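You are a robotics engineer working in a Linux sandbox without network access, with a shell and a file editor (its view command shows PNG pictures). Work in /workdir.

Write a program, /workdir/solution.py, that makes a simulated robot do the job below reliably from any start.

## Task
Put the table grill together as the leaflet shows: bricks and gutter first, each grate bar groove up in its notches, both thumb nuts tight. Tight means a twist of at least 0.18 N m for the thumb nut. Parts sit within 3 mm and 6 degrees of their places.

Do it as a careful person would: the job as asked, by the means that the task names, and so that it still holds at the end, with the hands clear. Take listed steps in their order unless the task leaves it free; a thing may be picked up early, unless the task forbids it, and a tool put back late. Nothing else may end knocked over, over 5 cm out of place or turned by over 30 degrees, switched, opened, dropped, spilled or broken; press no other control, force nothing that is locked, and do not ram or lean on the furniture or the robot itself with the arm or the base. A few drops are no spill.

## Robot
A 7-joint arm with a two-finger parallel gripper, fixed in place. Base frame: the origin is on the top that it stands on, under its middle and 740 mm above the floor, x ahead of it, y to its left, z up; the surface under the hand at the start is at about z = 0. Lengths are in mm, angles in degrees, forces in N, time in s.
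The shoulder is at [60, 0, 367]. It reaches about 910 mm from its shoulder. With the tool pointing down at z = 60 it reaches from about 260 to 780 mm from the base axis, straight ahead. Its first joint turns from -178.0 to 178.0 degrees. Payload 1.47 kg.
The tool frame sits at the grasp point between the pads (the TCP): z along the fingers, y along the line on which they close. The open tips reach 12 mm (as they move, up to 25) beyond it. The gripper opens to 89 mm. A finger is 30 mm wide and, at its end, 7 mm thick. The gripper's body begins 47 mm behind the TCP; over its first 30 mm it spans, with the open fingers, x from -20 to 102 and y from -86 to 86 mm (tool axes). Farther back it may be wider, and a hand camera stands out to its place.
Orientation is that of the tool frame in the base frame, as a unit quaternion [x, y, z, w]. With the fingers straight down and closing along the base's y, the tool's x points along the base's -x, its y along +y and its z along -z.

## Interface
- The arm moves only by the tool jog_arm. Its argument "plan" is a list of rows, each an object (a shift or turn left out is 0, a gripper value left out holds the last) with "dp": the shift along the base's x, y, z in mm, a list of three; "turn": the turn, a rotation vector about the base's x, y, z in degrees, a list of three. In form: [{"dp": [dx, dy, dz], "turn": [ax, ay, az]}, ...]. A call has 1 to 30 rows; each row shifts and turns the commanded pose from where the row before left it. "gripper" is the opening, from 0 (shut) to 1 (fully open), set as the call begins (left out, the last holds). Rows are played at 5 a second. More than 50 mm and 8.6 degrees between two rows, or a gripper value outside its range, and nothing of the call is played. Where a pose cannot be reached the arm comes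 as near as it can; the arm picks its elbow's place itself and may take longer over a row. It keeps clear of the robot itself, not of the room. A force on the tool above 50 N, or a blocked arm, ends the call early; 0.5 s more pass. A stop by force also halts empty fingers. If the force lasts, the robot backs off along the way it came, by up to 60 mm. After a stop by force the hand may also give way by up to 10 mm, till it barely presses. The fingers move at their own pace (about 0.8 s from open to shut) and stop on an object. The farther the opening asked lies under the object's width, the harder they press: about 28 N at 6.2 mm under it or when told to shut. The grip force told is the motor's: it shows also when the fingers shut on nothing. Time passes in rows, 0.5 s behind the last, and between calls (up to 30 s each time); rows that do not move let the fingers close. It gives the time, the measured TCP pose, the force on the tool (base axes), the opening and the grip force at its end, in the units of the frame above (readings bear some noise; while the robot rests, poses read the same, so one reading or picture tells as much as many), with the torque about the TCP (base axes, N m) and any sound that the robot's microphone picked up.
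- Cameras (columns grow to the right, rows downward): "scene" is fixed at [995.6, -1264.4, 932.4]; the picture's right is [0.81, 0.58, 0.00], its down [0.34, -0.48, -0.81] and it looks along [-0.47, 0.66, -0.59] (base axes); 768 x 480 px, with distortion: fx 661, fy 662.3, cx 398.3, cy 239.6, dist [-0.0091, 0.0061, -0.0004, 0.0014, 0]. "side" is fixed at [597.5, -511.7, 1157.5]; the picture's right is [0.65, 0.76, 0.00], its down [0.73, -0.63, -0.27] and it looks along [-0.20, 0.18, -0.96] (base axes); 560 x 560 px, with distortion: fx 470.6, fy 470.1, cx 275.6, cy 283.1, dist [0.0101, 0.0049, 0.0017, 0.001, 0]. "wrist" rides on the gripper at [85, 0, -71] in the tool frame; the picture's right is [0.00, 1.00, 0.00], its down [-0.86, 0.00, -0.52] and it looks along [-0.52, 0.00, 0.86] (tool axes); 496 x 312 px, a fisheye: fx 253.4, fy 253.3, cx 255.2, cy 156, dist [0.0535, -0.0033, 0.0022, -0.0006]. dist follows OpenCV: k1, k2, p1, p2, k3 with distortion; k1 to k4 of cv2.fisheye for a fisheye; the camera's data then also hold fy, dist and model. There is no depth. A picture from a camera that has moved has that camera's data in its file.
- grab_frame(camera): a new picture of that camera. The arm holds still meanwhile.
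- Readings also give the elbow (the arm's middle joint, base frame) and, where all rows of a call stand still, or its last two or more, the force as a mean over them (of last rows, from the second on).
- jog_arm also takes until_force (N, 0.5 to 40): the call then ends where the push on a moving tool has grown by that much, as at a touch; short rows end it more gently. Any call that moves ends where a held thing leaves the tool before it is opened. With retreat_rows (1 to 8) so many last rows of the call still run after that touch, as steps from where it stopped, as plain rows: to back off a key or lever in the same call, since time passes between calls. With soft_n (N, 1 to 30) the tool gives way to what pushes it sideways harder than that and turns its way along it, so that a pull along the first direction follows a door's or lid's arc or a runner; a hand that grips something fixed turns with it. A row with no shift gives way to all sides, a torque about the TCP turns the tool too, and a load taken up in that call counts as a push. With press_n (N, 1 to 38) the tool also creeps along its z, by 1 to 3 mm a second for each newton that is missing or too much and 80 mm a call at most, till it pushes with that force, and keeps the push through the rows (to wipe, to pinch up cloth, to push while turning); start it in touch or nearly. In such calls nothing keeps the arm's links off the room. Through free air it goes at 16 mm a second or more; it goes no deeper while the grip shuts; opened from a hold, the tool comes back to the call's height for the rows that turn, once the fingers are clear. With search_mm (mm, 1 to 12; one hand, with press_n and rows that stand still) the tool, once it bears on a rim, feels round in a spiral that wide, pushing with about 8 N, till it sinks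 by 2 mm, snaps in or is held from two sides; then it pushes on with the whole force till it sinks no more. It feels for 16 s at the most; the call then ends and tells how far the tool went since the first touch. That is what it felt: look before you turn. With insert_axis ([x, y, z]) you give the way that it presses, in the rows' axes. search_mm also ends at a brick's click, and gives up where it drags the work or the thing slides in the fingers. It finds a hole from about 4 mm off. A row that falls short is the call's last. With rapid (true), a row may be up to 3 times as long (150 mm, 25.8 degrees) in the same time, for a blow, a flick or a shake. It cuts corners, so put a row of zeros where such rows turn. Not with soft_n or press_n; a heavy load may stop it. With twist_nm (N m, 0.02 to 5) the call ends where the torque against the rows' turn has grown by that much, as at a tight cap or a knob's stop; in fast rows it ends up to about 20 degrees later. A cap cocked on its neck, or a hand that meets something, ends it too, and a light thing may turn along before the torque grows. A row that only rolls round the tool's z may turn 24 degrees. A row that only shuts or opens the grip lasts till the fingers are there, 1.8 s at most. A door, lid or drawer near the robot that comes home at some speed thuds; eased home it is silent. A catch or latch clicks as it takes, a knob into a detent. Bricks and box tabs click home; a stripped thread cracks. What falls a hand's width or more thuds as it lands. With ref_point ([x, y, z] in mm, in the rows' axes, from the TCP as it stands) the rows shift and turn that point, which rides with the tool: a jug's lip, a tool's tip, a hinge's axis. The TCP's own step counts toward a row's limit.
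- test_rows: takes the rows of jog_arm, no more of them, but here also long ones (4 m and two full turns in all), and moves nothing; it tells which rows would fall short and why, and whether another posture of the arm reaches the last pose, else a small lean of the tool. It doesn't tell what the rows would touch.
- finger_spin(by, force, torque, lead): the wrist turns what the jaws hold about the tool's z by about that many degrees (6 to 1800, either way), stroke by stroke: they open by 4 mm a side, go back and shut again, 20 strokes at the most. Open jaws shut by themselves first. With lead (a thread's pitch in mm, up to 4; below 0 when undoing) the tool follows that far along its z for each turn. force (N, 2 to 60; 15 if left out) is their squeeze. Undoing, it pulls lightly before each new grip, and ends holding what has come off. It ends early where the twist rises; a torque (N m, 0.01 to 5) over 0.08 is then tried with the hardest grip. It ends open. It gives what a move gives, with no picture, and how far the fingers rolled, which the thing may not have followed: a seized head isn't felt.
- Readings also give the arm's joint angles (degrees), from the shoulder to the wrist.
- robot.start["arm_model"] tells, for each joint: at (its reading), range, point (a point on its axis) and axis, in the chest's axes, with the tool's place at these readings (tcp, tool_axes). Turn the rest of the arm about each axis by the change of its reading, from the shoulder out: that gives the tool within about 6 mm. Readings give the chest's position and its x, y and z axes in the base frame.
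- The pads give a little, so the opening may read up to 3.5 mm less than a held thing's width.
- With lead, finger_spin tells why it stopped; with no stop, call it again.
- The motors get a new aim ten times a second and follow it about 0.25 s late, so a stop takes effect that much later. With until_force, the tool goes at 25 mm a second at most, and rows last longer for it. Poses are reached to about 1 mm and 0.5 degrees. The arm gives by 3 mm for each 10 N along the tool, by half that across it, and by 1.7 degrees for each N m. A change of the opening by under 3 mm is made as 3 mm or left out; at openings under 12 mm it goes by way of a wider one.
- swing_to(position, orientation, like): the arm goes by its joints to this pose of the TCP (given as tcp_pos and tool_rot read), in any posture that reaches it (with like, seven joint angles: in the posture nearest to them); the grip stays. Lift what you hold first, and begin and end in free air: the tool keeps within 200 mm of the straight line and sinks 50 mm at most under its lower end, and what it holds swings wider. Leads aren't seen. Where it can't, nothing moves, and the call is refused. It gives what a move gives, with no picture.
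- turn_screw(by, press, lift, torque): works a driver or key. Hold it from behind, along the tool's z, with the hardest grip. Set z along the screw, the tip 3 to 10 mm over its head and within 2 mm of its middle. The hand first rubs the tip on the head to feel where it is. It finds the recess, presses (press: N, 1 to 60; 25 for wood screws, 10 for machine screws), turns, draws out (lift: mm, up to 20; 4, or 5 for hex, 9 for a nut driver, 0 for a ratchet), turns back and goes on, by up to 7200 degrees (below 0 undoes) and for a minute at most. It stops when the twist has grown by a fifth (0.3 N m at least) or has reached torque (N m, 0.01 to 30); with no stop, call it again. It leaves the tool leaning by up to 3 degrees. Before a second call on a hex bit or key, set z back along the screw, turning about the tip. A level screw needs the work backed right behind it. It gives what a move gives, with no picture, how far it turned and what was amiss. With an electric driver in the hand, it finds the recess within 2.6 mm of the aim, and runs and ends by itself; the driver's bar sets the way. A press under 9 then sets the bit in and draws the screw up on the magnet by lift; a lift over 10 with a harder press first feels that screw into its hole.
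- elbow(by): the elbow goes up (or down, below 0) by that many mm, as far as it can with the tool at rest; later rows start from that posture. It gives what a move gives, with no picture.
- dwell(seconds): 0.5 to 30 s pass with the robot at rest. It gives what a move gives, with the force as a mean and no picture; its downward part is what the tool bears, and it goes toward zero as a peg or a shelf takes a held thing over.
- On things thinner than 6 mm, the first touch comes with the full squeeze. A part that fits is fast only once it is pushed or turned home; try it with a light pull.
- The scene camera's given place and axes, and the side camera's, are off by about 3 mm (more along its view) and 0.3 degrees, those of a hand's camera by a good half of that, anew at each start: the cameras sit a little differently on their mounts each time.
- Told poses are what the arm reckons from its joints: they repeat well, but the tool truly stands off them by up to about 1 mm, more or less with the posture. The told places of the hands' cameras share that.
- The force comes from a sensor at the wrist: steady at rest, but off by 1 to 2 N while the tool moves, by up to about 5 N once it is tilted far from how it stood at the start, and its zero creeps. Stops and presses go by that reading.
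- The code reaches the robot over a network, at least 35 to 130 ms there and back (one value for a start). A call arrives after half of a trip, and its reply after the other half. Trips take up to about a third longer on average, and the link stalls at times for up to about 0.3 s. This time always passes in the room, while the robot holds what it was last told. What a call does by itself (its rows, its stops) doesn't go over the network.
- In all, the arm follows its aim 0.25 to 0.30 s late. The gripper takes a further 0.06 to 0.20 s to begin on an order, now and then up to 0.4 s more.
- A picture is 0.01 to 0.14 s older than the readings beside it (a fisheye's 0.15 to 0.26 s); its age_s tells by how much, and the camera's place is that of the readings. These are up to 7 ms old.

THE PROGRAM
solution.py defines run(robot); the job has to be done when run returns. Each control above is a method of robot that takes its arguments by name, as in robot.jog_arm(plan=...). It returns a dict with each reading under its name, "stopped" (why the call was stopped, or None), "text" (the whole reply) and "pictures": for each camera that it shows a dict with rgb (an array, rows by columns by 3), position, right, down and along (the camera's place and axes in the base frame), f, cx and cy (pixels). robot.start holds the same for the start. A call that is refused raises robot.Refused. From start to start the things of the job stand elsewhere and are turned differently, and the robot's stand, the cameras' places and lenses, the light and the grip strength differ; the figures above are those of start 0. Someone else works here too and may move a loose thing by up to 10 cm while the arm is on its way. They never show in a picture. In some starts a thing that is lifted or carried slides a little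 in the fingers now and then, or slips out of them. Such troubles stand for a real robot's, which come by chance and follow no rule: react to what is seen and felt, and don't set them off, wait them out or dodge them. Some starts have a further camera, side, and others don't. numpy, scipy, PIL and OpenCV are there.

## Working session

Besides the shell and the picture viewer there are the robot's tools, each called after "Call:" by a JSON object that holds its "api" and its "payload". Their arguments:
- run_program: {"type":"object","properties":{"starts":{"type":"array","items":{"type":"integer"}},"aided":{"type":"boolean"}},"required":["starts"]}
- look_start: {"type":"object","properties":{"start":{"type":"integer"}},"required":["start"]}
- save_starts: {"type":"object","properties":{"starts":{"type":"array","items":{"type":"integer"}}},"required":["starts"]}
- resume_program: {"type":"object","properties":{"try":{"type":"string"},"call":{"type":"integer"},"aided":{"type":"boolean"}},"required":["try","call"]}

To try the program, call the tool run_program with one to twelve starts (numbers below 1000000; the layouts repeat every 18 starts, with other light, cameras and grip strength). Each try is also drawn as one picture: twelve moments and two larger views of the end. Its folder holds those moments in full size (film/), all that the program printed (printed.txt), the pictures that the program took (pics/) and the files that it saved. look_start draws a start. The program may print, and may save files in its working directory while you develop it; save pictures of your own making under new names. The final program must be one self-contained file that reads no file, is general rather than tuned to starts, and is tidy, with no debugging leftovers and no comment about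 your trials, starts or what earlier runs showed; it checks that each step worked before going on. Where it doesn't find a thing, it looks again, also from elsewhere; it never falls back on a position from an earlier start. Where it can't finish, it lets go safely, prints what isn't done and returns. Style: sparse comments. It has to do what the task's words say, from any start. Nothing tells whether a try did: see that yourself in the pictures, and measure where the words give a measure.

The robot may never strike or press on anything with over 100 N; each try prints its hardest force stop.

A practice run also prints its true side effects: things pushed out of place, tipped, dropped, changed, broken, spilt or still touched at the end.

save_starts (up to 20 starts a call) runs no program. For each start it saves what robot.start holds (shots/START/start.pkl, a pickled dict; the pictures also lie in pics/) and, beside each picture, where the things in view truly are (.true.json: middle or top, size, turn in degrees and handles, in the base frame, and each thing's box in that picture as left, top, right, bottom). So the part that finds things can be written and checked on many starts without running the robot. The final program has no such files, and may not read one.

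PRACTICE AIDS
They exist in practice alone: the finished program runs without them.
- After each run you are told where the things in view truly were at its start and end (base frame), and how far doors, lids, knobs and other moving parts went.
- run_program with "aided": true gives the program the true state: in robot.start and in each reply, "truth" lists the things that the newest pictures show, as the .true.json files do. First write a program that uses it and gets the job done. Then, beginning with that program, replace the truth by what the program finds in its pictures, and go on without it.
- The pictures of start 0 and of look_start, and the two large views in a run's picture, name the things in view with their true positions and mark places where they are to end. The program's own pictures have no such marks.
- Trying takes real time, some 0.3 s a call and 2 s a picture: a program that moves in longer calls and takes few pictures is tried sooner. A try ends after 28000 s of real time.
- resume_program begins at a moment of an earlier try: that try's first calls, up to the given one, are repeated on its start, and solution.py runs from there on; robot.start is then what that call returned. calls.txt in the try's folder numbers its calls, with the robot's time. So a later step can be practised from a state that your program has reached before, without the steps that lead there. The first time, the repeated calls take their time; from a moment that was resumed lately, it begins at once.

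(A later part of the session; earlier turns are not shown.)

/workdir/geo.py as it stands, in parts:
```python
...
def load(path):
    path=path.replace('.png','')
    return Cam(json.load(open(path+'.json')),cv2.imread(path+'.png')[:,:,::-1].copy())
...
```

```bash
cd /workdir && ls && ls src runs && cat src/a_geometry.py src/c_arm.py src/t_survey.py
```

```text
ba.py
base.py
boxF.pkl
boxfit.pkl
dbox.py
dimfit.py
geo.py
he0.npy
mont.py
pics
rect.py
runs
shots
solution.py
src
start0
t.py
up.py
v
runs:
002_start0
003_start0
004_start0
005_start0
005_start3
006_start0
007_start0
008_start0
008_start1
008_start2
008_start3
008_start4
008_start5
008_start6
008_start7
008_start8

src:
a_geometry.py
c_arm.py
t_survey.py
"""Assembles the table grill, guided by the wrist camera and the wrist's force sensor."""
import itertools
from dataclasses import dataclass

import cv2
import numpy as np
from scipy.spatial.transform import Rotation

inv = np.linalg.inv
norm = np.linalg.norm


class Trouble(Exception):
    """A step cannot be done."""


# Poses are 4 x 4 matrices, in mm and degrees.

def rigid(position, rotation):
    pose = np.eye(4)
    pose[:3, :3], pose[:3, 3] = rotation, position
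    return pose


def frame(x=0.0, y=0.0, z=0.0, yaw=0.0, pitch=0.0, roll=0.0):
    return rigid((x, y, z), Rotation.from_euler("ZYX", (yaw, pitch, roll), degrees=True).as_matrix())


def downward(x, y, z, yaw, pitch=0.0, roll=0.0):
    """Tool pose with its camera side toward yaw; pitch swings the fingers to that side."""
    return frame(x, y, z, yaw, roll=180) @ frame(pitch=pitch, roll=roll)


def from_vector(vector):
    return rigid(vector[:3], Rotation.from_rotvec(vector[3:6], degrees=True).as_matrix())


def to_vector(pose):
    return np.r_[pose[:3, 3], Rotation.from_matrix(pose[:3, :3]).as_rotvec(degrees=True)]


def difference(start, end):
    """Shift and turn from one pose to another, along the base's axes."""
    return to_vector(rigid(end[:3, 3] - start[:3, 3], end[:3, :3] @ start[:3, :3].T))


def apply(pose, points):
    return np.asarray(points, float) @ pose[:3, :3].T + pose[:3, 3]


def raised(pose, height):
    return frame(z=height) @ pose


def heading(pose):
    return np.degrees(np.arctan2(pose[1, 0], pose[0, 0]))


def wrap(angle):
    return (angle + 180) % 360 - 180


def cuboids(*rows, mirror=""):
    """Cuboids from rows (x0, x1, y0, y1, z0, z1), with their mirror images in the named axes."""
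    boxes = np.array(rows, float).reshape(-1, 3, 2)
    for axis in map("xyz".index, mirror):
        images = boxes.copy()
        images[:, axis] = -boxes[:, axis, ::-1]
        boxes = np.unique(np.vstack([boxes, images]), axis=0)
    return boxes


def distance(points, boxes):
    """Signed distance of each point from a union of cuboids."""
    out = np.abs(points[:, None] - boxes.mean(2)) - np.diff(boxes)[..., 0] / 2
    return (norm(np.maximum(out, 0), axis=2) + np.minimum(out.max(2), 0)).min(1)


def blocked(points, eye, boxes):
    """Which points are hidden from the eye by the cuboids."""
    rays = eye - points
    rays[np.abs(rays) < 1e-6] = 1e-6
    cuts = (boxes + (0.06, -0.06) - points[:, None, :, None]) / rays[:, None, :, None]
    enter, leave = cuts.min(3).max(2), cuts.max(3).min(2)
    return ((leave > enter) & (leave > 0) & (enter < 1)).any(1)


def line(start, end, step=2.5):
    """Rows of (point, direction) along a straight edge."""
    start, span = np.array(start, float), np.subtract(end, start)
    count = max(2, round(norm(span) / step))
    points = start + span * (np.arange(count)[:, None] + 0.5) / count
    return np.c_[points, np.tile(span / norm(span), (count, 1))]


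def circle(x, z, radius, count):
    angles = np.linspace(0, 2 * np.pi, count, endpoint=False)
    cos, sin, zero = np.cos(angles), np.sin(angles), np.zeros(count)
    return np.c_[x + radius * cos, radius * sin, z + zero, -sin, cos, zero]


def outline(boxes, step=2.5):
    """Rows of (point, direction) along the convex edges of a union of cuboids."""
    rows = []
    for box, axis, (i, j) in itertools.product(boxes, range(3), itertools.product((0, 1), repeat=2)):
        if box[axis, 1] - box[axis, 0] < 5:
            continue
        b, c = (axis + 1) % 3, (axis + 2) % 3
        ends = np.zeros((2, 3))
        ends[:, axis], ends[:, b], ends[:, c] = box[axis], box[b, i], box[c, j]
        edge = line(*ends, step)
        around = [p * np.eye(3)[b] + q * np.eye(3)[c] for p in (-0.1, 0.1) for q in (-0.1, 0.1)]
        filled = sum(distance(edge[:, :3] + shift, boxes) < 0 for shift in around)
        rows.append(edge[filled == 1])
    return np.vstack(rows)


class Shape:
    """A solid of cuboids and the edges that pictures show of it; `core` is what hides those."""

    def __init__(self, solid, edges=None, core=None):
        self.solid = solid
        self.core = solid if core is None else core
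        self.edges = edges
        self.skin = outline(solid, 5)[:, :3]
        self.bounds = np.stack([solid[:, :, 0].min(0), solid[:, :, 1].max(0)], 1)[None]


def gap(shape, pose, other, other_pose, limit=15.0):
    """Distance between two shapes, up to the limit."""
    least = limit
    for a, b, between in ((shape, other, inv(other_pose) @ pose), (other, shape, inv(pose) @ other_pose)):
        points = apply(between, a.skin)
        points = points[distance(points, b.bounds) < limit]
        if len(points):
            least = min(least, distance(points, b.solid).min())
    return least


class Arm:
    """The robot's motions. `pose` is where the tool is, `aim` where it was sent."""

    def __init__(self, robot):
        self.robot = robot
        self.model = {key: np.array(value) for key, value in robot.start["arm_model"].items()}
        self.chest = np.array(robot.start["chest position"])
        self.read(robot.start)
        self.aim = self.pose

    def read(self, reply):
        self.pose = rigid(reply["tcp_pos"], Rotation.from_quat(reply["tool_rot"]).as_matrix())
        self.width = reply["gripper_width"]
        self.force = np.array(reply["ft_force"])
        self.torque = np.array(reply["wrist_torque"])
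        self.joints = np.array(reply["joint angles"])
        self.stopped = reply["stopped"]
        self.text = reply["text"]

    def forward(self, joints):
        """Tool pose and Jacobian (per radian) at these joint angles."""
        model, chain, axes, points = self.model, frame(*self.chest), [], []
        for axis, point, turn in zip(model["axis"], model["point"], np.radians(joints - model["at"])):
            axes.append(chain[:3, :3] @ axis)
            points.append(apply(chain, point))
            rotation = cv2.Rodrigues(axis * turn)[0]
            chain = chain @ rigid(point - rotation @ point, rotation)
        pose = chain @ rigid(model["tcp"], model["tool_axes"].T)
        return pose, np.c_[np.cross(axes, pose[:3, 3] - points), axes].T

    def posture(self, pose):
        """Joint angles, elbow up and well inside their ranges, that reach the pose; else None."""
        bearing = np.degrees(np.arctan2(pose[1, 3], pose[0, 3] - self.model["point"][0, 0]))
        joints = np.array([bearing, 15, 0, 115, 0, 50, wrap(bearing - heading(pose))])
        low, high = (self.model["range"] + (4, -4)).T
        low[3] = STRAIGHTEST_ELBOW
        weight = np.array([1, 1, 1, 200, 200, 200])
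        for _ in range(30):
            reached, jacobian = self.forward(joints)
            error = difference(reached, pose)
            if np.abs(error).max() < 0.2:
                return joints
            error[3:] = np.radians(error[3:])
            system = np.vstack([jacobian * weight[:, None], np.diag([5, 5, 60, 5, 15, 5, 5])])
            step = np.degrees(np.linalg.lstsq(system, np.r_[error * weight, np.zeros(7)], rcond=None)[0])
            joints = np.clip(joints + step * min(1, 25 / np.abs(step).max()), low, high)
        return None

    def swing(self, pose):
        joints = self.posture(pose)
        if joints is None:
            raise Trouble("a pose is out of reach")
        self.read(self.robot.swing_to(position=pose[:3, 3].tolist(), like=joints.tolist(),
                                      orientation=Rotation.from_matrix(pose[:3, :3]).as_quat().tolist()))
        self.aim = self.pose if self.stopped else pose
        if self.stopped:
            raise Trouble(f"the arm was stopped on its way: {self.stopped}")

    def move(self, *poses, step=30.0, settle=0, opening=None, **options):
        """Goes straight through the poses. False if the move was stopped short."""
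        rows = []
        for pose in poses:
            change = difference(self.aim, pose)
            count = int(np.ceil(max(norm(change[:3]) / step, norm(change[3:]) / 6, 1) - 1e-6))
            rows += [{"dp": (change[:3] / count).tolist(), "turn": (change[3:] / count).tolist()}] * count
            self.aim = pose
        rows += [{"dp": [0, 0, 0]}] * settle
        if opening is not None:
            options["gripper"] = min(1.0, opening / FULL_OPENING)
        for first in range(0, len(rows), 30):
            self.read(self.robot.jog_arm(plan=rows[first:first + 30], **options))
            if self.stopped:
                self.aim = self.pose
                return False
        return True

    def grip(self, opening):
        self.move(settle=3, opening=opening)

    def picture(self):
        return self.robot.grab_frame(camera="wrist")["pictures"]["wrist"]

import pickle
FULL_OPENING=88.8; STRAIGHTEST_ELBOW=35
np.set_printoptions(precision=1,suppress=True,linewidth=200)
MOUNT=rigid((85,0,-71),np.array([[0,1,0],[-0.8558,0,-0.5173],[-0.5173,0,0.8558]]).T)
def eye(x,y,z,yaw,pitch): return downward(x,y,z,yaw,pitch)@frame(-85,0,71)
def run(robot):
    a=Arm(robot); out=[]
    def snap(n,p):
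        a.swing(p); a.move(settle=2); out.append(dict(name=n,pic=a.picture(),pose=a.pose,w=a.width)); print(n,a.joints,a.posture(p))
    for y in (-180,-90,90,0): snap(f'c{y}',downward(290,-330,250,y))
    snap('A',eye(430,30,310,0,10))
    snap('B',eye(530,-60,300,0,20))
    snap('C',eye(530,-390,300,0,20))
    snap('D',eye(340,-660,310,-90,20))
    pickle.dump(out,open('survey.pkl','wb'))
```

```bash
cd /workdir && cat dimfit.py geo.py rect.py mont.py; ls runs/008_start0 start0 start0/pics shots/0 shots/0/pics; cat shots/0/pics/000_scene.true.json | head -c 3000
```

```text
# development only: fits the coordinates of a cuboid model to many views
from ba import *
from scipy import sparse
import itertools
def mirror(cubs,ax):
    out=[]
    for c in cubs:
        c=np.array(c,float).reshape(3,2); out.append(c)
        m=c.copy(); m[ax]=-c[ax,::-1]
        if not np.allclose(m,c): out.append(m)
    return out
def edges(cubs,step=2.5):
    cubs=np.array(cubs); P=[];A=[]
    for c in cubs:
        for a in range(3):
            b,d=[i for i in range(3) if i!=a]
            L=c[a,1]-c[a,0]
            if L<5: continue
            n=max(1,int((L-2)/step)); t=c[a,0]+1+(L-2)*(np.arange(n)+.5)/n
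            for i,j in itertools.product((0,1),(0,1)):
                p=np.zeros((n,3));p[:,a]=t;p[:,b]=c[b,i];p[:,d]=c[d,j]
                cnt=0
                for s,r in itertools.product((-.1,.1),(-.1,.1)):
                    q=p.copy();q[:,b]+=s;q[:,d]+=r
                    cnt=cnt+((q[:,None]>=cubs[:,:,0])&(q[:,None]<=cubs[:,:,1])).all(2).any(1)
                k=cnt==1;P.append(p[k]);A+=[a]*k.sum()
    return np.vstack(P),np.array(A)
def hidden(P,eye,cubs):
    d=eye-P;d/=np.linalg.norm(d,axis=1,keepdims=True);d[abs(d)<1e-9]=1e-9
    t=(np.array(cubs)[None]+np.array([.05,-.05])-P[:,None,:,None])/d[:,None,:,None]
    lo=t.min(3).max(2);hi=t.max(3).min(2)
    return ((hi>lo)&(hi>0)).any(1)
def search(img,uv,n,r):
    s=np.arange(-r-1.5,r+1.51,0.25);t=np.stack([-n[:,1],n[:,0]],1)
    prof=0
    for k in(-1,0,1):
        q=(uv+k*1.2*t)[:,None]+s[None,:,None]*n[:,None]
        prof=prof+cv2.remap(img,q[...,0].astype('f4'),q[...,1].astype('f4'),cv2.INTER_CUBIC)/3
    dv=prof[:,4:]-prof[:,:-4];g=np.linalg.norm(dv,axis=2);s=s[2:-2]
    pk=(g[:,1:-1]>=g[:,:-2])&(g[:,1:-1]>g[:,2:])
    sc=g[:,1:-1]*pk*np.exp(-.5*(s[1:-1]/r)**2)*(abs(s[1:-1])<=r);i=sc.argmax(1)+1;j=np.arange(len(i))
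    a,b,c=g[j,i-1],g[j,i],g[j,i+1]
    return s[i]+0.25*0.5*(a-c)/np.minimum(a-2*b+c,-1e-6),b*(sc.max(1)>0),np.sign(dv[j,i].sum(1))
def dimfit(cubs,sym,F,cams,X,fixed=(),occl=(),show=None,ming=8,step=2.5):
    cubs=np.array(cubs); P0,A=edges(cubs,step)
    key=lambda a,v:(a,round(abs(v) if a in sym else v,2))
    keys=sorted({key(a,v) for c in cubs for a in range(3) for v in c[a]});K=len(keys)
    idx=np.array([[keys.index(key(a,p[a])) if a!=e else -1 for a in range(3)] for p,e in zip(P0,A)])
    sg=np.where(np.isin(np.arange(3),sym),np.sign(P0),1)*(idx>=0)
    V=len(cams);x=np.zeros(K+6+6+1+6*V)
    sig=np.r_[[0.01 if k in fixed else 3 for k in keys],3,3,0.3,0.05,0.05,2,.7,.7,.7,.1,.1,.1,0.5,np.tile([.35,.35,.35,.04,.04,.04],V)]
    o,R=F
    def world(x):
        Q=Rot.from_rotvec(np.radians(x[K+3:K+6])).as_matrix()@R
        return (P0+x[idx]*sg)@Q.T+o+x[K:K+3],Q
    camv=lambda x,v: corr(cams[v],X+x[K+6:K+12]+x[K+13+6*v:K+19+6*v])
    imgs=[(255*(c.rgb/255.)**0.7).astype('f4') for c in cams]
    for r in (3.5,2.5,1.8,1.5,1.2,1.2):
        W,Q=world(x);H=np.diag(1/sig**2);g=-x/sig**2;allr=[];cnt=np.zeros(K);vis=[]
        for v in range(V):
            c=camv(x,v);uv=c.proj(W);t=c.proj(W+Q.T[A]*.5)-uv;tl=np.linalg.norm(t,axis=1)
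            n=np.stack([-t[:,1],t[:,0]],1)/tl[:,None]
            ok=(uv>4).all(1)&(uv<[491,307]).all(1)&~hidden(P0,(c.pos-o)@R,list(cubs)+list(occl))&(tl*np.linalg.norm(W-c.pos,axis=1)>45)
            ok&=~((uv[:,1]>190)&(((uv[:,0]>40)&(uv[:,0]<175))|((uv[:,0]>335)&(uv[:,0]<470))))
            if ok.sum()<5: continue
            off,st,pol=search(imgs[v],uv[ok],n[ok],r);e=off-x[K+12]*pol
            w=(st>ming)*np.minimum(st/25,1)**2/(1+(e/0.5)**2)/0.6**2
            J=np.zeros((ok.sum(),len(x)));f=lambda W,c:((c.proj(W[ok])-uv[ok])*n[ok]).sum(1)
            G=np.stack([f(W+Q[:,a]*.01,c)/.01 for a in range(3)],1)
            for a in range(3):
                m=idx[ok,a]>=0;J[np.nonzero(m)[0],idx[ok,a][m]]+=(G[:,a]*sg[ok,a])[m]
            for k in list(range(K,K+12))+list(range(K+13+6*v,K+19+6*v)):
                y=x.copy();y[k]+=.01;J[:,k]=f(world(y)[0],camv(y,v))/.01
            J[:,K+12]=pol;H+=J.T@(J*w[:,None]);g+=J.T@(w*e);allr+=list(e[st>ming]);cnt+=((J[:,:K]!=0)*(w>0.5)[:,None]).sum(0)
            vis.append((v,uv[ok],uv[ok]+off[:,None]*n[ok],st>ming))
        x+=np.linalg.solve(H,g)
    sd=np.sqrt(np.diag(np.linalg.inv(H)))
    print('median',np.median(np.abs(allr)),'pose',x[K:K+6],'he',X+x[K+6:K+12],'bias',x[K+12],'view sd',x[K+13:].reshape(-1,6).std(0))
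    for a in range(3): print('uvz'[a],'  '.join(f'{k[1]:g}->{k[1]+x[i]:.2f}({sd[i]:.2f},{int(cnt[i])})' for i,k in enumerate(keys) if k[0]==a and cnt[i]>0))
    if show:
        ims=[]
        for v,uv,m,k in vis:
            if v not in show: continue
            im=cv2.resize(imgs[v].astype('u1')[:,:,::-1],None,fx=2,fy=2,interpolation=cv2.INTER_CUBIC)
            for p,kk in zip(uv,k): cv2.circle(im,tuple(np.round(p*2+.5).astype(int)),0,(0,255,0) if kk else (0,0,255),-1)
            ims.append(im)
        cv2.imwrite('v/a.png',np.vstack([np.hstack(ims[i:i+2]) for i in range(0,len(ims),2)]))
    return x[K:K+6],[camv(x,v) for v in range(V)]
import json, numpy as np, cv2
class Cam:
    def __init__(s,p,rgb=None):
        s.pos=np.array(p['position'],float)
        R=np.array([p['right'],p['down'],p['along']],float)
        u,_,vt=np.linalg.svd(R); s.R=u@vt
        s.fx=p['f']; s.fy=p.get('fy',p['f']); s.cx=p['cx']; s.cy=p['cy']
        s.dist=np.array(p.get('dist',[0]*5),float); s.fish=p.get('model')=='fisheye'
        s.rgb=p.get('rgb',rgb)
        s.K=np.array([[s.fx,0,s.cx],[0,s.fy,s.cy],[0,0,1.]])
    def proj(s,P):
        P=np.asarray(P,float); c=(P-s.pos)@s.R.T
        x,y,z=c[...,0],c[...,1],c[...,2]
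        if s.fish:
            r=np.hypot(x,y)+1e-9; t=np.arctan2(r,z); k=s.dist; t2=t*t
            d=t*(1+t2*(k[0]+t2*(k[1]+t2*(k[2]+t2*k[3]))))/r
            a,b=x*d,y*d
        else:
            x=x/z;y=y/z;k1,k2,p1,p2,k3=s.dist;r2=x*x+y*y
            g=1+r2*(k1+r2*(k2+r2*k3))
            a=x*g+2*p1*x*y+p2*(r2+2*x*x); b=y*g+p1*(r2+2*y*y)+2*p2*x*y
        return np.stack([s.fx*a+s.cx,s.fy*b+s.cy],-1)
    def ray(s,uv):
        uv=np.asarray(uv,float); sh=uv.shape[:-1]; q=uv.reshape(-1,1,2)
        n=(cv2.fisheye.undistortPoints(q,s.K,s.dist[:4]) if s.fish else cv2.undistortPoints(q,s.K,s.dist)).reshape(-1,2)
        d=np.c_[n,np.ones(len(n))]@s.R
        d/=np.linalg.norm(d,axis=1,keepdims=True)
        return d.reshape(*sh,3)
    def onz(s,uv,z):
        d=s.ray(uv); return s.pos+d*((z-s.pos[2])/d[...,2])[...,None]
def load(path):
    path=path.replace('.png','')
    return Cam(json.load(open(path+'.json')),cv2.imread(path+'.png')[:,:,::-1].copy())
def tri(obs):
    A=np.zeros((3,3));b=np.zeros(3)
    for c,uv in obs:
        d=c.ray(uv);M=np.eye(3)-np.outer(d,d);A+=M;b+=M@c.pos
    P=np.linalg.solve(A,b)
    return P,[np.round(c.proj(P)-uv,1) for c,uv in obs]
def plane(cam,o,ex,ey,xr,yr,res):
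    xs=np.arange(xr[0],xr[1],res);ys=np.arange(yr[0],yr[1],res)
    P=np.array(o,float)+xs[None,:,None]*np.array(ex,float)+ys[:,None,None]*np.array(ey,float)
    uv=cam.proj(P).astype(np.float32)
    return cv2.remap(cam.rgb,uv[...,0],uv[...,1],cv2.INTER_CUBIC)
from ba import *
S=snaps('runs/006_start0'); X=np.load('he0.npy')
C={k:corr(Cam(d['pic']),X) for k,d in S.items()}
def frame(x,y,yaw): return np.array([x,y,0.]),Rot.from_euler('z',yaw,degrees=True).as_matrix()
BOX=frame(273-19*0.996,-298+19*0.087,85)
def rv(cam,F,ax,val,xr,yr,res=0.25,g=0.55,grid=10,label=''):
    o,R=F; i,j={'z':(0,1),'u':(1,2),'v':(0,2)}[ax]; k=3-i-j
    im=plane(cam,o+R[:,k]*val,R[:,i],-R[:,j],xr,(-yr[1],-yr[0]),res)
    im=np.ascontiguousarray((255*(im/255.)**g).astype('uint8')[:,:,::-1])
    for x in range(int(np.ceil(xr[0]/grid))*grid,int(xr[1]),grid):
        px=int(round((x-xr[0])/res))
        for y in range(int(np.ceil(yr[0]/grid))*grid,int(yr[1]),grid):
            py=int(round((yr[1]-y)/res)); cv2.drawMarker(im,(px,py),(0,0,255),cv2.MARKER_CROSS,3)
        if x%(2*grid)==0: cv2.putText(im,str(x),(px-10,im.shape[0]-3),0,0.4,(0,255,255),1)
    for y in range(int(np.ceil(yr[0]/grid))*grid,int(yr[1]),grid):
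        cv2.putText(im,str(y),(0,int((yr[1]-y)/res)+4),0,0.4,(0,255,255),1)
    cv2.putText(im,f'{label} {ax}={val}',(40,14),0,0.5,(0,255,0),1)
    return im
def save(name,ims,cols):
    h=max(i.shape[0] for i in ims);w=max(i.shape[1] for i in ims)
    ims=[cv2.copyMakeBorder(i,0,h-i.shape[0]+2,0,w-i.shape[1]+2,0) for i in ims]
    while len(ims)%cols: ims.append(0*ims[0])
    cv2.imwrite(name,np.vstack([np.hstack(ims[i:i+cols]) for i in range(0,len(ims),cols)]))
import sys,cv2,pickle,numpy as np
# mont.py run out scale cols names...
run,out,s,cols=sys.argv[1],sys.argv[2],float(sys.argv[3]),int(sys.argv[4])
ims=[]
for n in sys.argv[5:]:
    rot=n.endswith('^'); n=n.rstrip('^')
    im=pickle.load(open(f'{run}/snap_{n}.pkl','rb'))['pic']['rgb'][:,:,::-1]
    if rot: im=im[::-1,::-1]
    if 'G' in __import__('os').environ: im=(255*(im/255.)**float(__import__('os').environ['G'])).astype('uint8')
    im=cv2.resize(np.ascontiguousarray(im),None,fx=s,fy=s,interpolation=cv2.INTER_CUBIC)
    cv2.putText(im,n,(4,16),0,0.6,(0,255,255),2); ims.append(im)
while len(ims)%cols: ims.append(0*ims[0])
cv2.imwrite(out,np.vstack([np.hstack(ims[i:i+cols]) for i in range(0,len(ims),cols)]))
runs/008_start0:
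calls.txt
film
film.png
pics
printed.txt
solution.py
survey.pkl

shots/0:
pics
start.pkl

shots/0/pics:
000_scene.json
000_scene.png
000_scene.true.json
000_side.json
000_side.png
000_side.true.json
000_wrist.json
000_wrist.png
000_wrist.true.json

start0:
pics

start0/pics:
000_scene.json
000_scene.png
000_side.json
000_side.png
000_wrist.json
000_wrist.png
{"time_s": 0.0, "things": [{"name": "grill firebox", "centre": [273.0, -298.0, 58.0], "size": [356.0, 226.0, 116.0], "yaw": 85.0, "tilt": 0, "foot_top_z": [0.0, 116.0], "box": [312, 183, 465, 293]}, {"name": "firebrick", "centre": [457.0, -461.0, 11.0], "size": [74.0, 54.0, 22.0], "yaw": -177.0, "tilt": 0, "foot_top_z": [0.0, 22.0], "box": [396, 308, 440, 344]}, {"name": "firebrick", "centre": [488.0, -374.0, 11.0], "size": [74.0, 54.0, 22.0], "yaw": 174.0, "tilt": 0, "foot_top_z": [0.0, 22.0], "box": [432, 290, 477, 326]}, {"name": "firebrick", "centre": [483.0, -288.0, 11.0], "size": [74.0, 54.0, 22.0], "yaw": -179.0, "tilt": 0, "foot_top_z": [0.0, 22.0], "box": [452, 269, 494, 302]}, {"name": "fat gutter", "centre": [235.0, 107.0, 11.0], "size": [240.0, 26.0, 22.0], "yaw": -177.0, "tilt": 0, "foot_top_z": [0.0, 22.0], "box": [429, 158, 448, 175]}, {"name": "notched rail", "centre": [314.0, -58.0, 20.0], "size": [270.0, 6.0, 29.0], "yaw": 176.0, "tilt": 0, "foot_top_z": [6.0, 35.0], "box": [419, 186, 509, 232]}, {"name": "notched rail", "centre": [317.0, -13.0, 20.0], "size": [270.0, 6.0, 29.0], "yaw": 176.0, "tilt": 0, "foot_top_z": [6.0, 35.0], "box": [429, 179, 519, 224]}, {"name": "wind shield", "centre": [320.0, 32.0, 50.0], "size": [220.0, 8.0, 88.0], "yaw": 176.0, "tilt": 1, "foot_top_z": [6.0, 94.0], "box": [447, 155, 522, 213]}, {"name": "grate bar", "centre": [483.0, -606.0, 18.0], "size": [16.0, 190.0, 21.0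], "yaw": -175.0, "tilt": 0, "foot_top_z": [7.0, 28.0], "box": [354, 337, 414, 412]}, {"name": "grate bar", "centre": [447.0, -610.0, 18.0], "size": [16.0, 190.0, 21.0], "yaw": -175.0, "tilt": 0, "foot_top_z": [7.0, 28.0], "box": [336, 330, 398, 404]}, {"name": "grate bar", "centre": [412.0, -613.0, 18.0], "size": [16.0, 190.0, 21.0], "yaw": -175.0, "tilt": 0, "foot_top_z": [7.0, 28.0], "box": [320, 323, 383, 396]}, {"name": "grate bar", "centre": [376.0, -616.0, 18.0], "size": [16.0, 190.0, 21.0], "yaw": -175.0, "tilt": 0, "foot_top_z": [7.0, 28.0], "box": [304, 317, 368, 388]}, {"name": "grate bar", "centre": [340.0, -620.0, 18.0], "size": [16.0, 190.0, 21.0], "yaw": -175.0, "tilt": 0, "foot_top_z": [7.0, 28.0], "box": [288, 311, 353, 380]}, {"name": "grate bar", "centre": [304.0, -623.0, 18.0], "size": [16.0, 190.0, 21.0], "yaw": -175.0, "tilt": 0, "foot_top_z": [7.0, 28.0], "box": [273, 305, 339, 374]}, {"name": "grate bar", "centre": [268.0, -626.0, 18.0], "size": [16.0, 190.0, 21.0], "yaw": -175.0, "tilt": 0, "foot_top_z": [7.0, 28.0], "box": [258, 299, 324, 366]}, {"name": "grate bar", "centre": [232.0, -630.0, 18.0], "size": [16.0, 190.0, 21.0], "yaw": -175.0, "tilt": 0, "foot_top_z": [7.0, 28.0], "box": [243, 294, 310, 359]}]}
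```

```bash
cd /workdir && cat > sv.py <<'E'
import pickle,sys,cv2,numpy as np
def sheet(items,out,cols=3,g=0.7,s=1):
    ims=[]
    for n,rgb in items:
        im=np.ascontiguousarray((255*(rgb[:,:,::-1]/255.)**g).astype('uint8'))
        if s!=1: im=cv2.resize(im,None,fx=s,fy=s,interpolation=cv2.INTER_CUBIC)
        cv2.putText(im,n,(4,16),0,0.5,(0,255,255),1); ims.append(im)
    while len(ims)%cols: ims.append(0*ims[0])
    cv2.imwrite(out,np.vstack([np.hstack(ims[i:i+cols]) for i in range(0,len(ims),cols)]))
if __name__=='__main__':
    it=[]
    for s in sys.argv[2:]:
        for d in pickle.load(open(f'runs/008_start{s}/survey.pkl','rb')):
            if d['name'] in sys.argv[1].split(','): it.append((f"{s} {d['name']}",d['pic']['rgb']))
    sheet(it,'v/a.png',4 if len(sys.argv[1].split(','))%4==0 else 3)
E
python sv.py c-180,c-90,c90,c0,A,B,C,D 0 3
```

```text
(no output)
```

View /workdir/v/a.png

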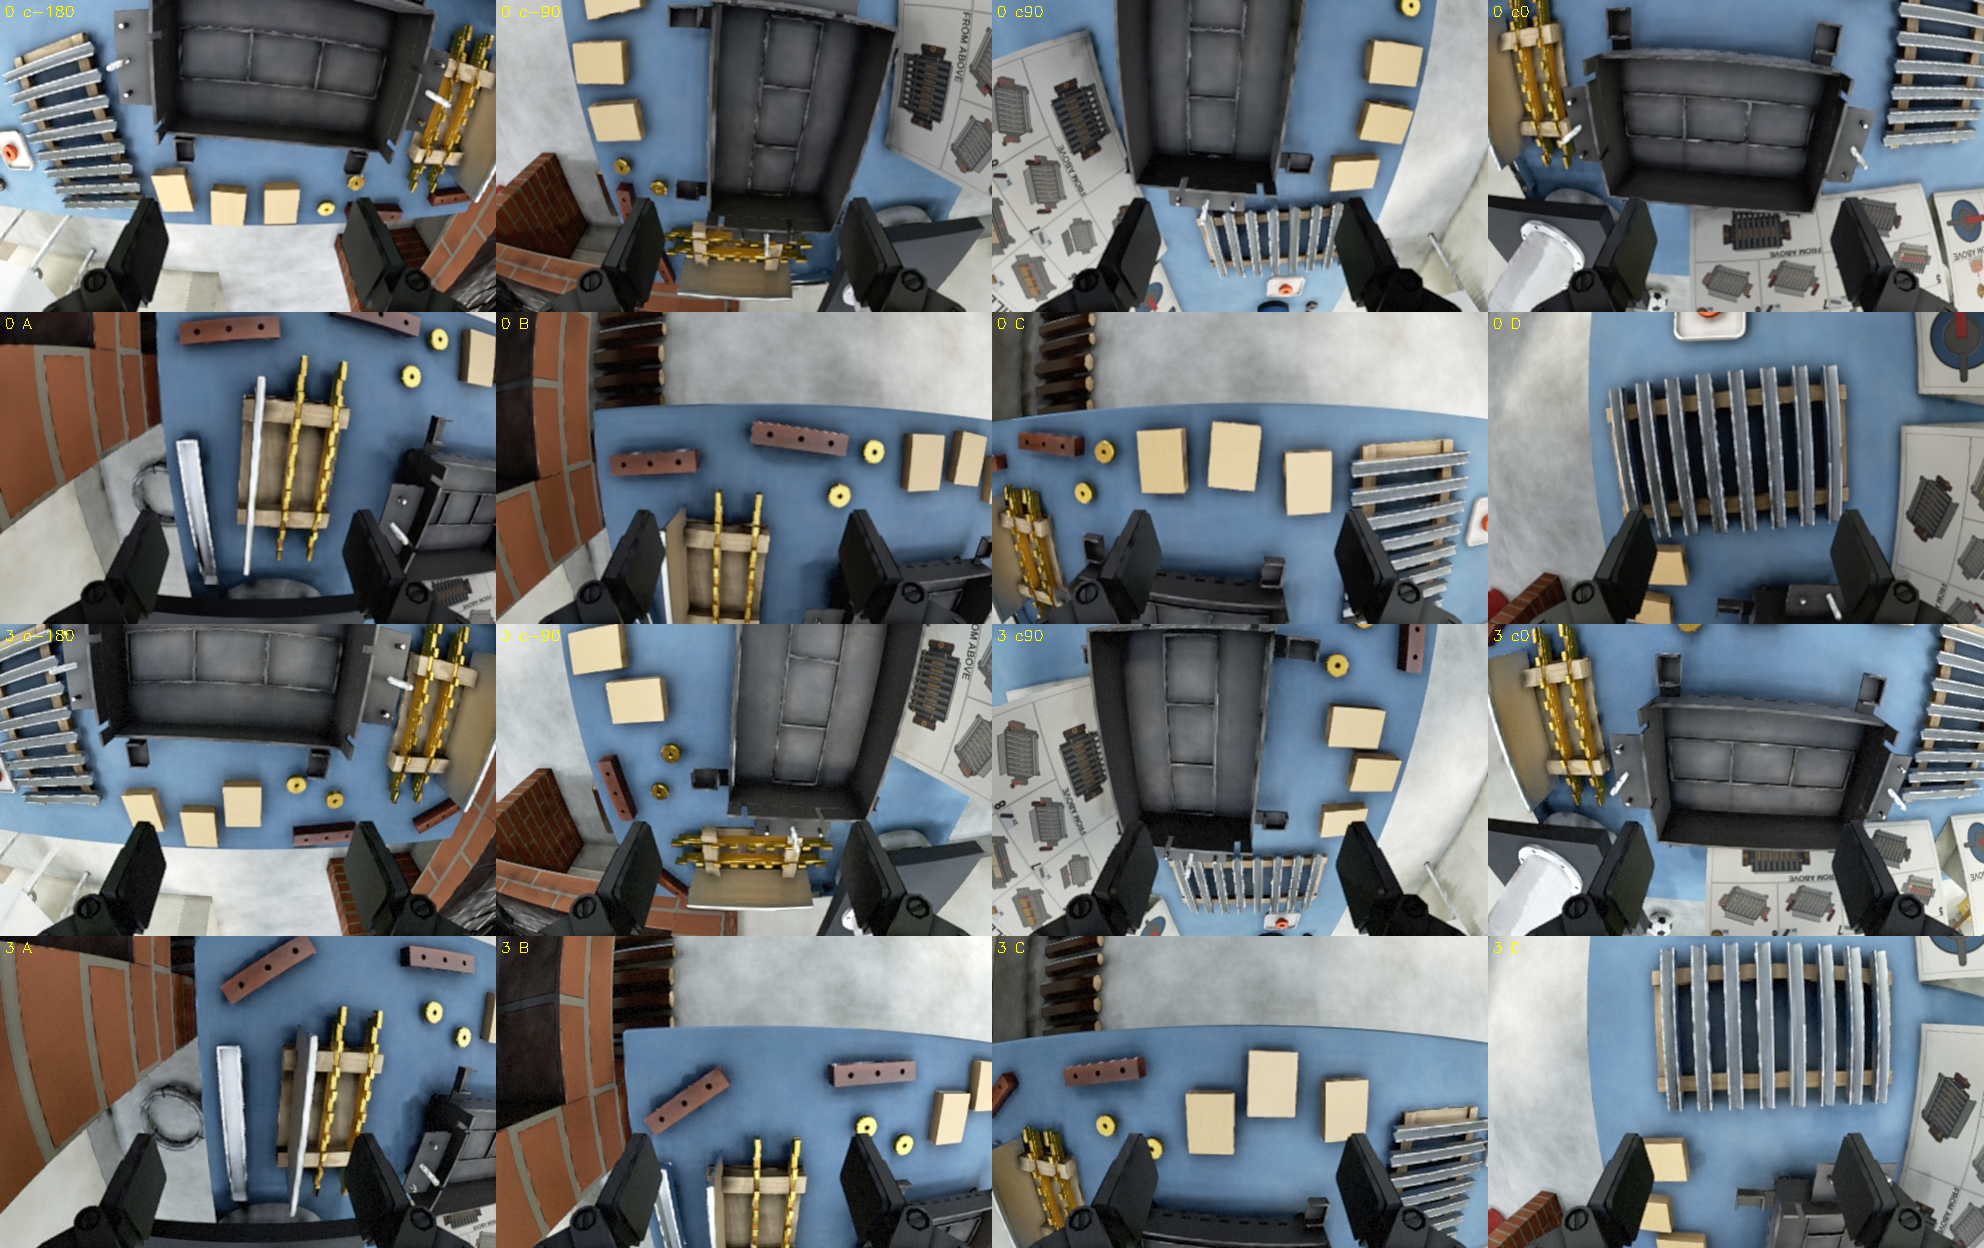

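View /workdir/start0/pics/000_side.png

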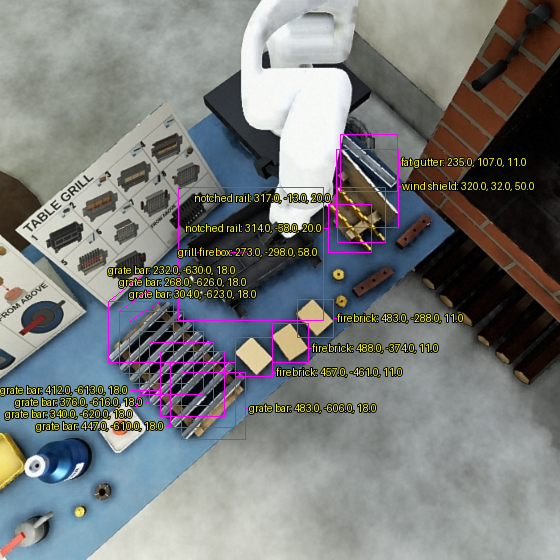

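```bash
cd /workdir && sed -i 's/; print(n,a.joints,a.posture(p))//' src/t_survey.py && cat src/a_geometry.py src/c_arm.py src/t_survey.py > solution.py && python sv.py A,B,C,D 1 2 4 5 6 && cat ba.py | head -40
```

```text
import pickle,glob,numpy as np,cv2,itertools,sys
from geo import *
from scipy.optimize import least_squares
from scipy.spatial.transform import Rotation as Rot
np.set_printoptions(precision=3,suppress=True)
MOUNT=np.array([[0,1,0],[-0.8558,0,-0.5173],[-0.5173,0,0.8558]])
def snaps(*runs):
    S={}
    for r in runs:
        for f in sorted(glob.glob(r+'/snap_*.pkl')):
            d=pickle.load(open(f,'rb'))
            if d['pic']['model']=='fisheye': d['pic']['position']=d['pic']['position']-np.array([0.45,-0.42,0.1])
            S[f.split('snap_')[1][:-4]]=d
    return S
def corr(c,x):
    import copy; c=copy.copy(c); c.pos=c.pos+x[:3]@c.R; c.R=Rot.from_rotvec(np.radians(x[3:6])).as_matrix().T@c.R; return c
if __name__=='__main__':
    S={k:d for k,d in snaps('runs/006_start0').items() if k[:2] not in ('hs','ht','hw')}
    C={k:Cam(d['pic']) for k,d in S.items()}
    for k in list(S)[:5]:
        R=Rot.from_quat(S[k]['q']); print(R.inv().apply(C[k].pos-S[k]['tcp']),R.inv().apply(C[k].R[2]),S[k]['pic']['age_s'])
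    sift=cv2.SIFT_create(contrastThreshold=0.02); F={}
    for k,c in C.items():
        g=cv2.cvtColor(c.rgb,cv2.COLOR_RGB2GRAY); g=(255*(g/255.)**0.7).astype('uint8')
        m=np.full(g.shape,255,'uint8'); m[195:,:175]=0; m[195:,335:]=0
        kp,de=sift.detectAndCompute(g,m); uv=np.array([p.pt for p in kp])-0.25
        F[k]=(uv,de,c.ray(uv)@c.R.T)
    bf=cv2.BFMatcher(); M=[]
    names=list(C)
    for i,j in itertools.combinations(range(len(names)),2):
        a,b=names[i],names[j]
        base=C[b].pos-C[a].pos
        if np.linalg.norm(base)<40: continue
        ms=[m for m,n in bf.knnMatch(F[a][1],F[b][1],2) if m.distance<0.7*n.distance]
        for m in ms:
            ra=F[a][2][m.queryIdx];rb=F[b][2][m.trainIdx]
            da=ra@C[a].R;db=rb@C[b].R;n=np.cross(da,db);s=np.linalg.norm(n)
            if s<0.15: continue
            t=np.cross(base,db)@n/s**2;t2=np.cross(base,da)@n/s**2
            if t<80 or t2<80 or abs(base@n/s)>5: continue
```

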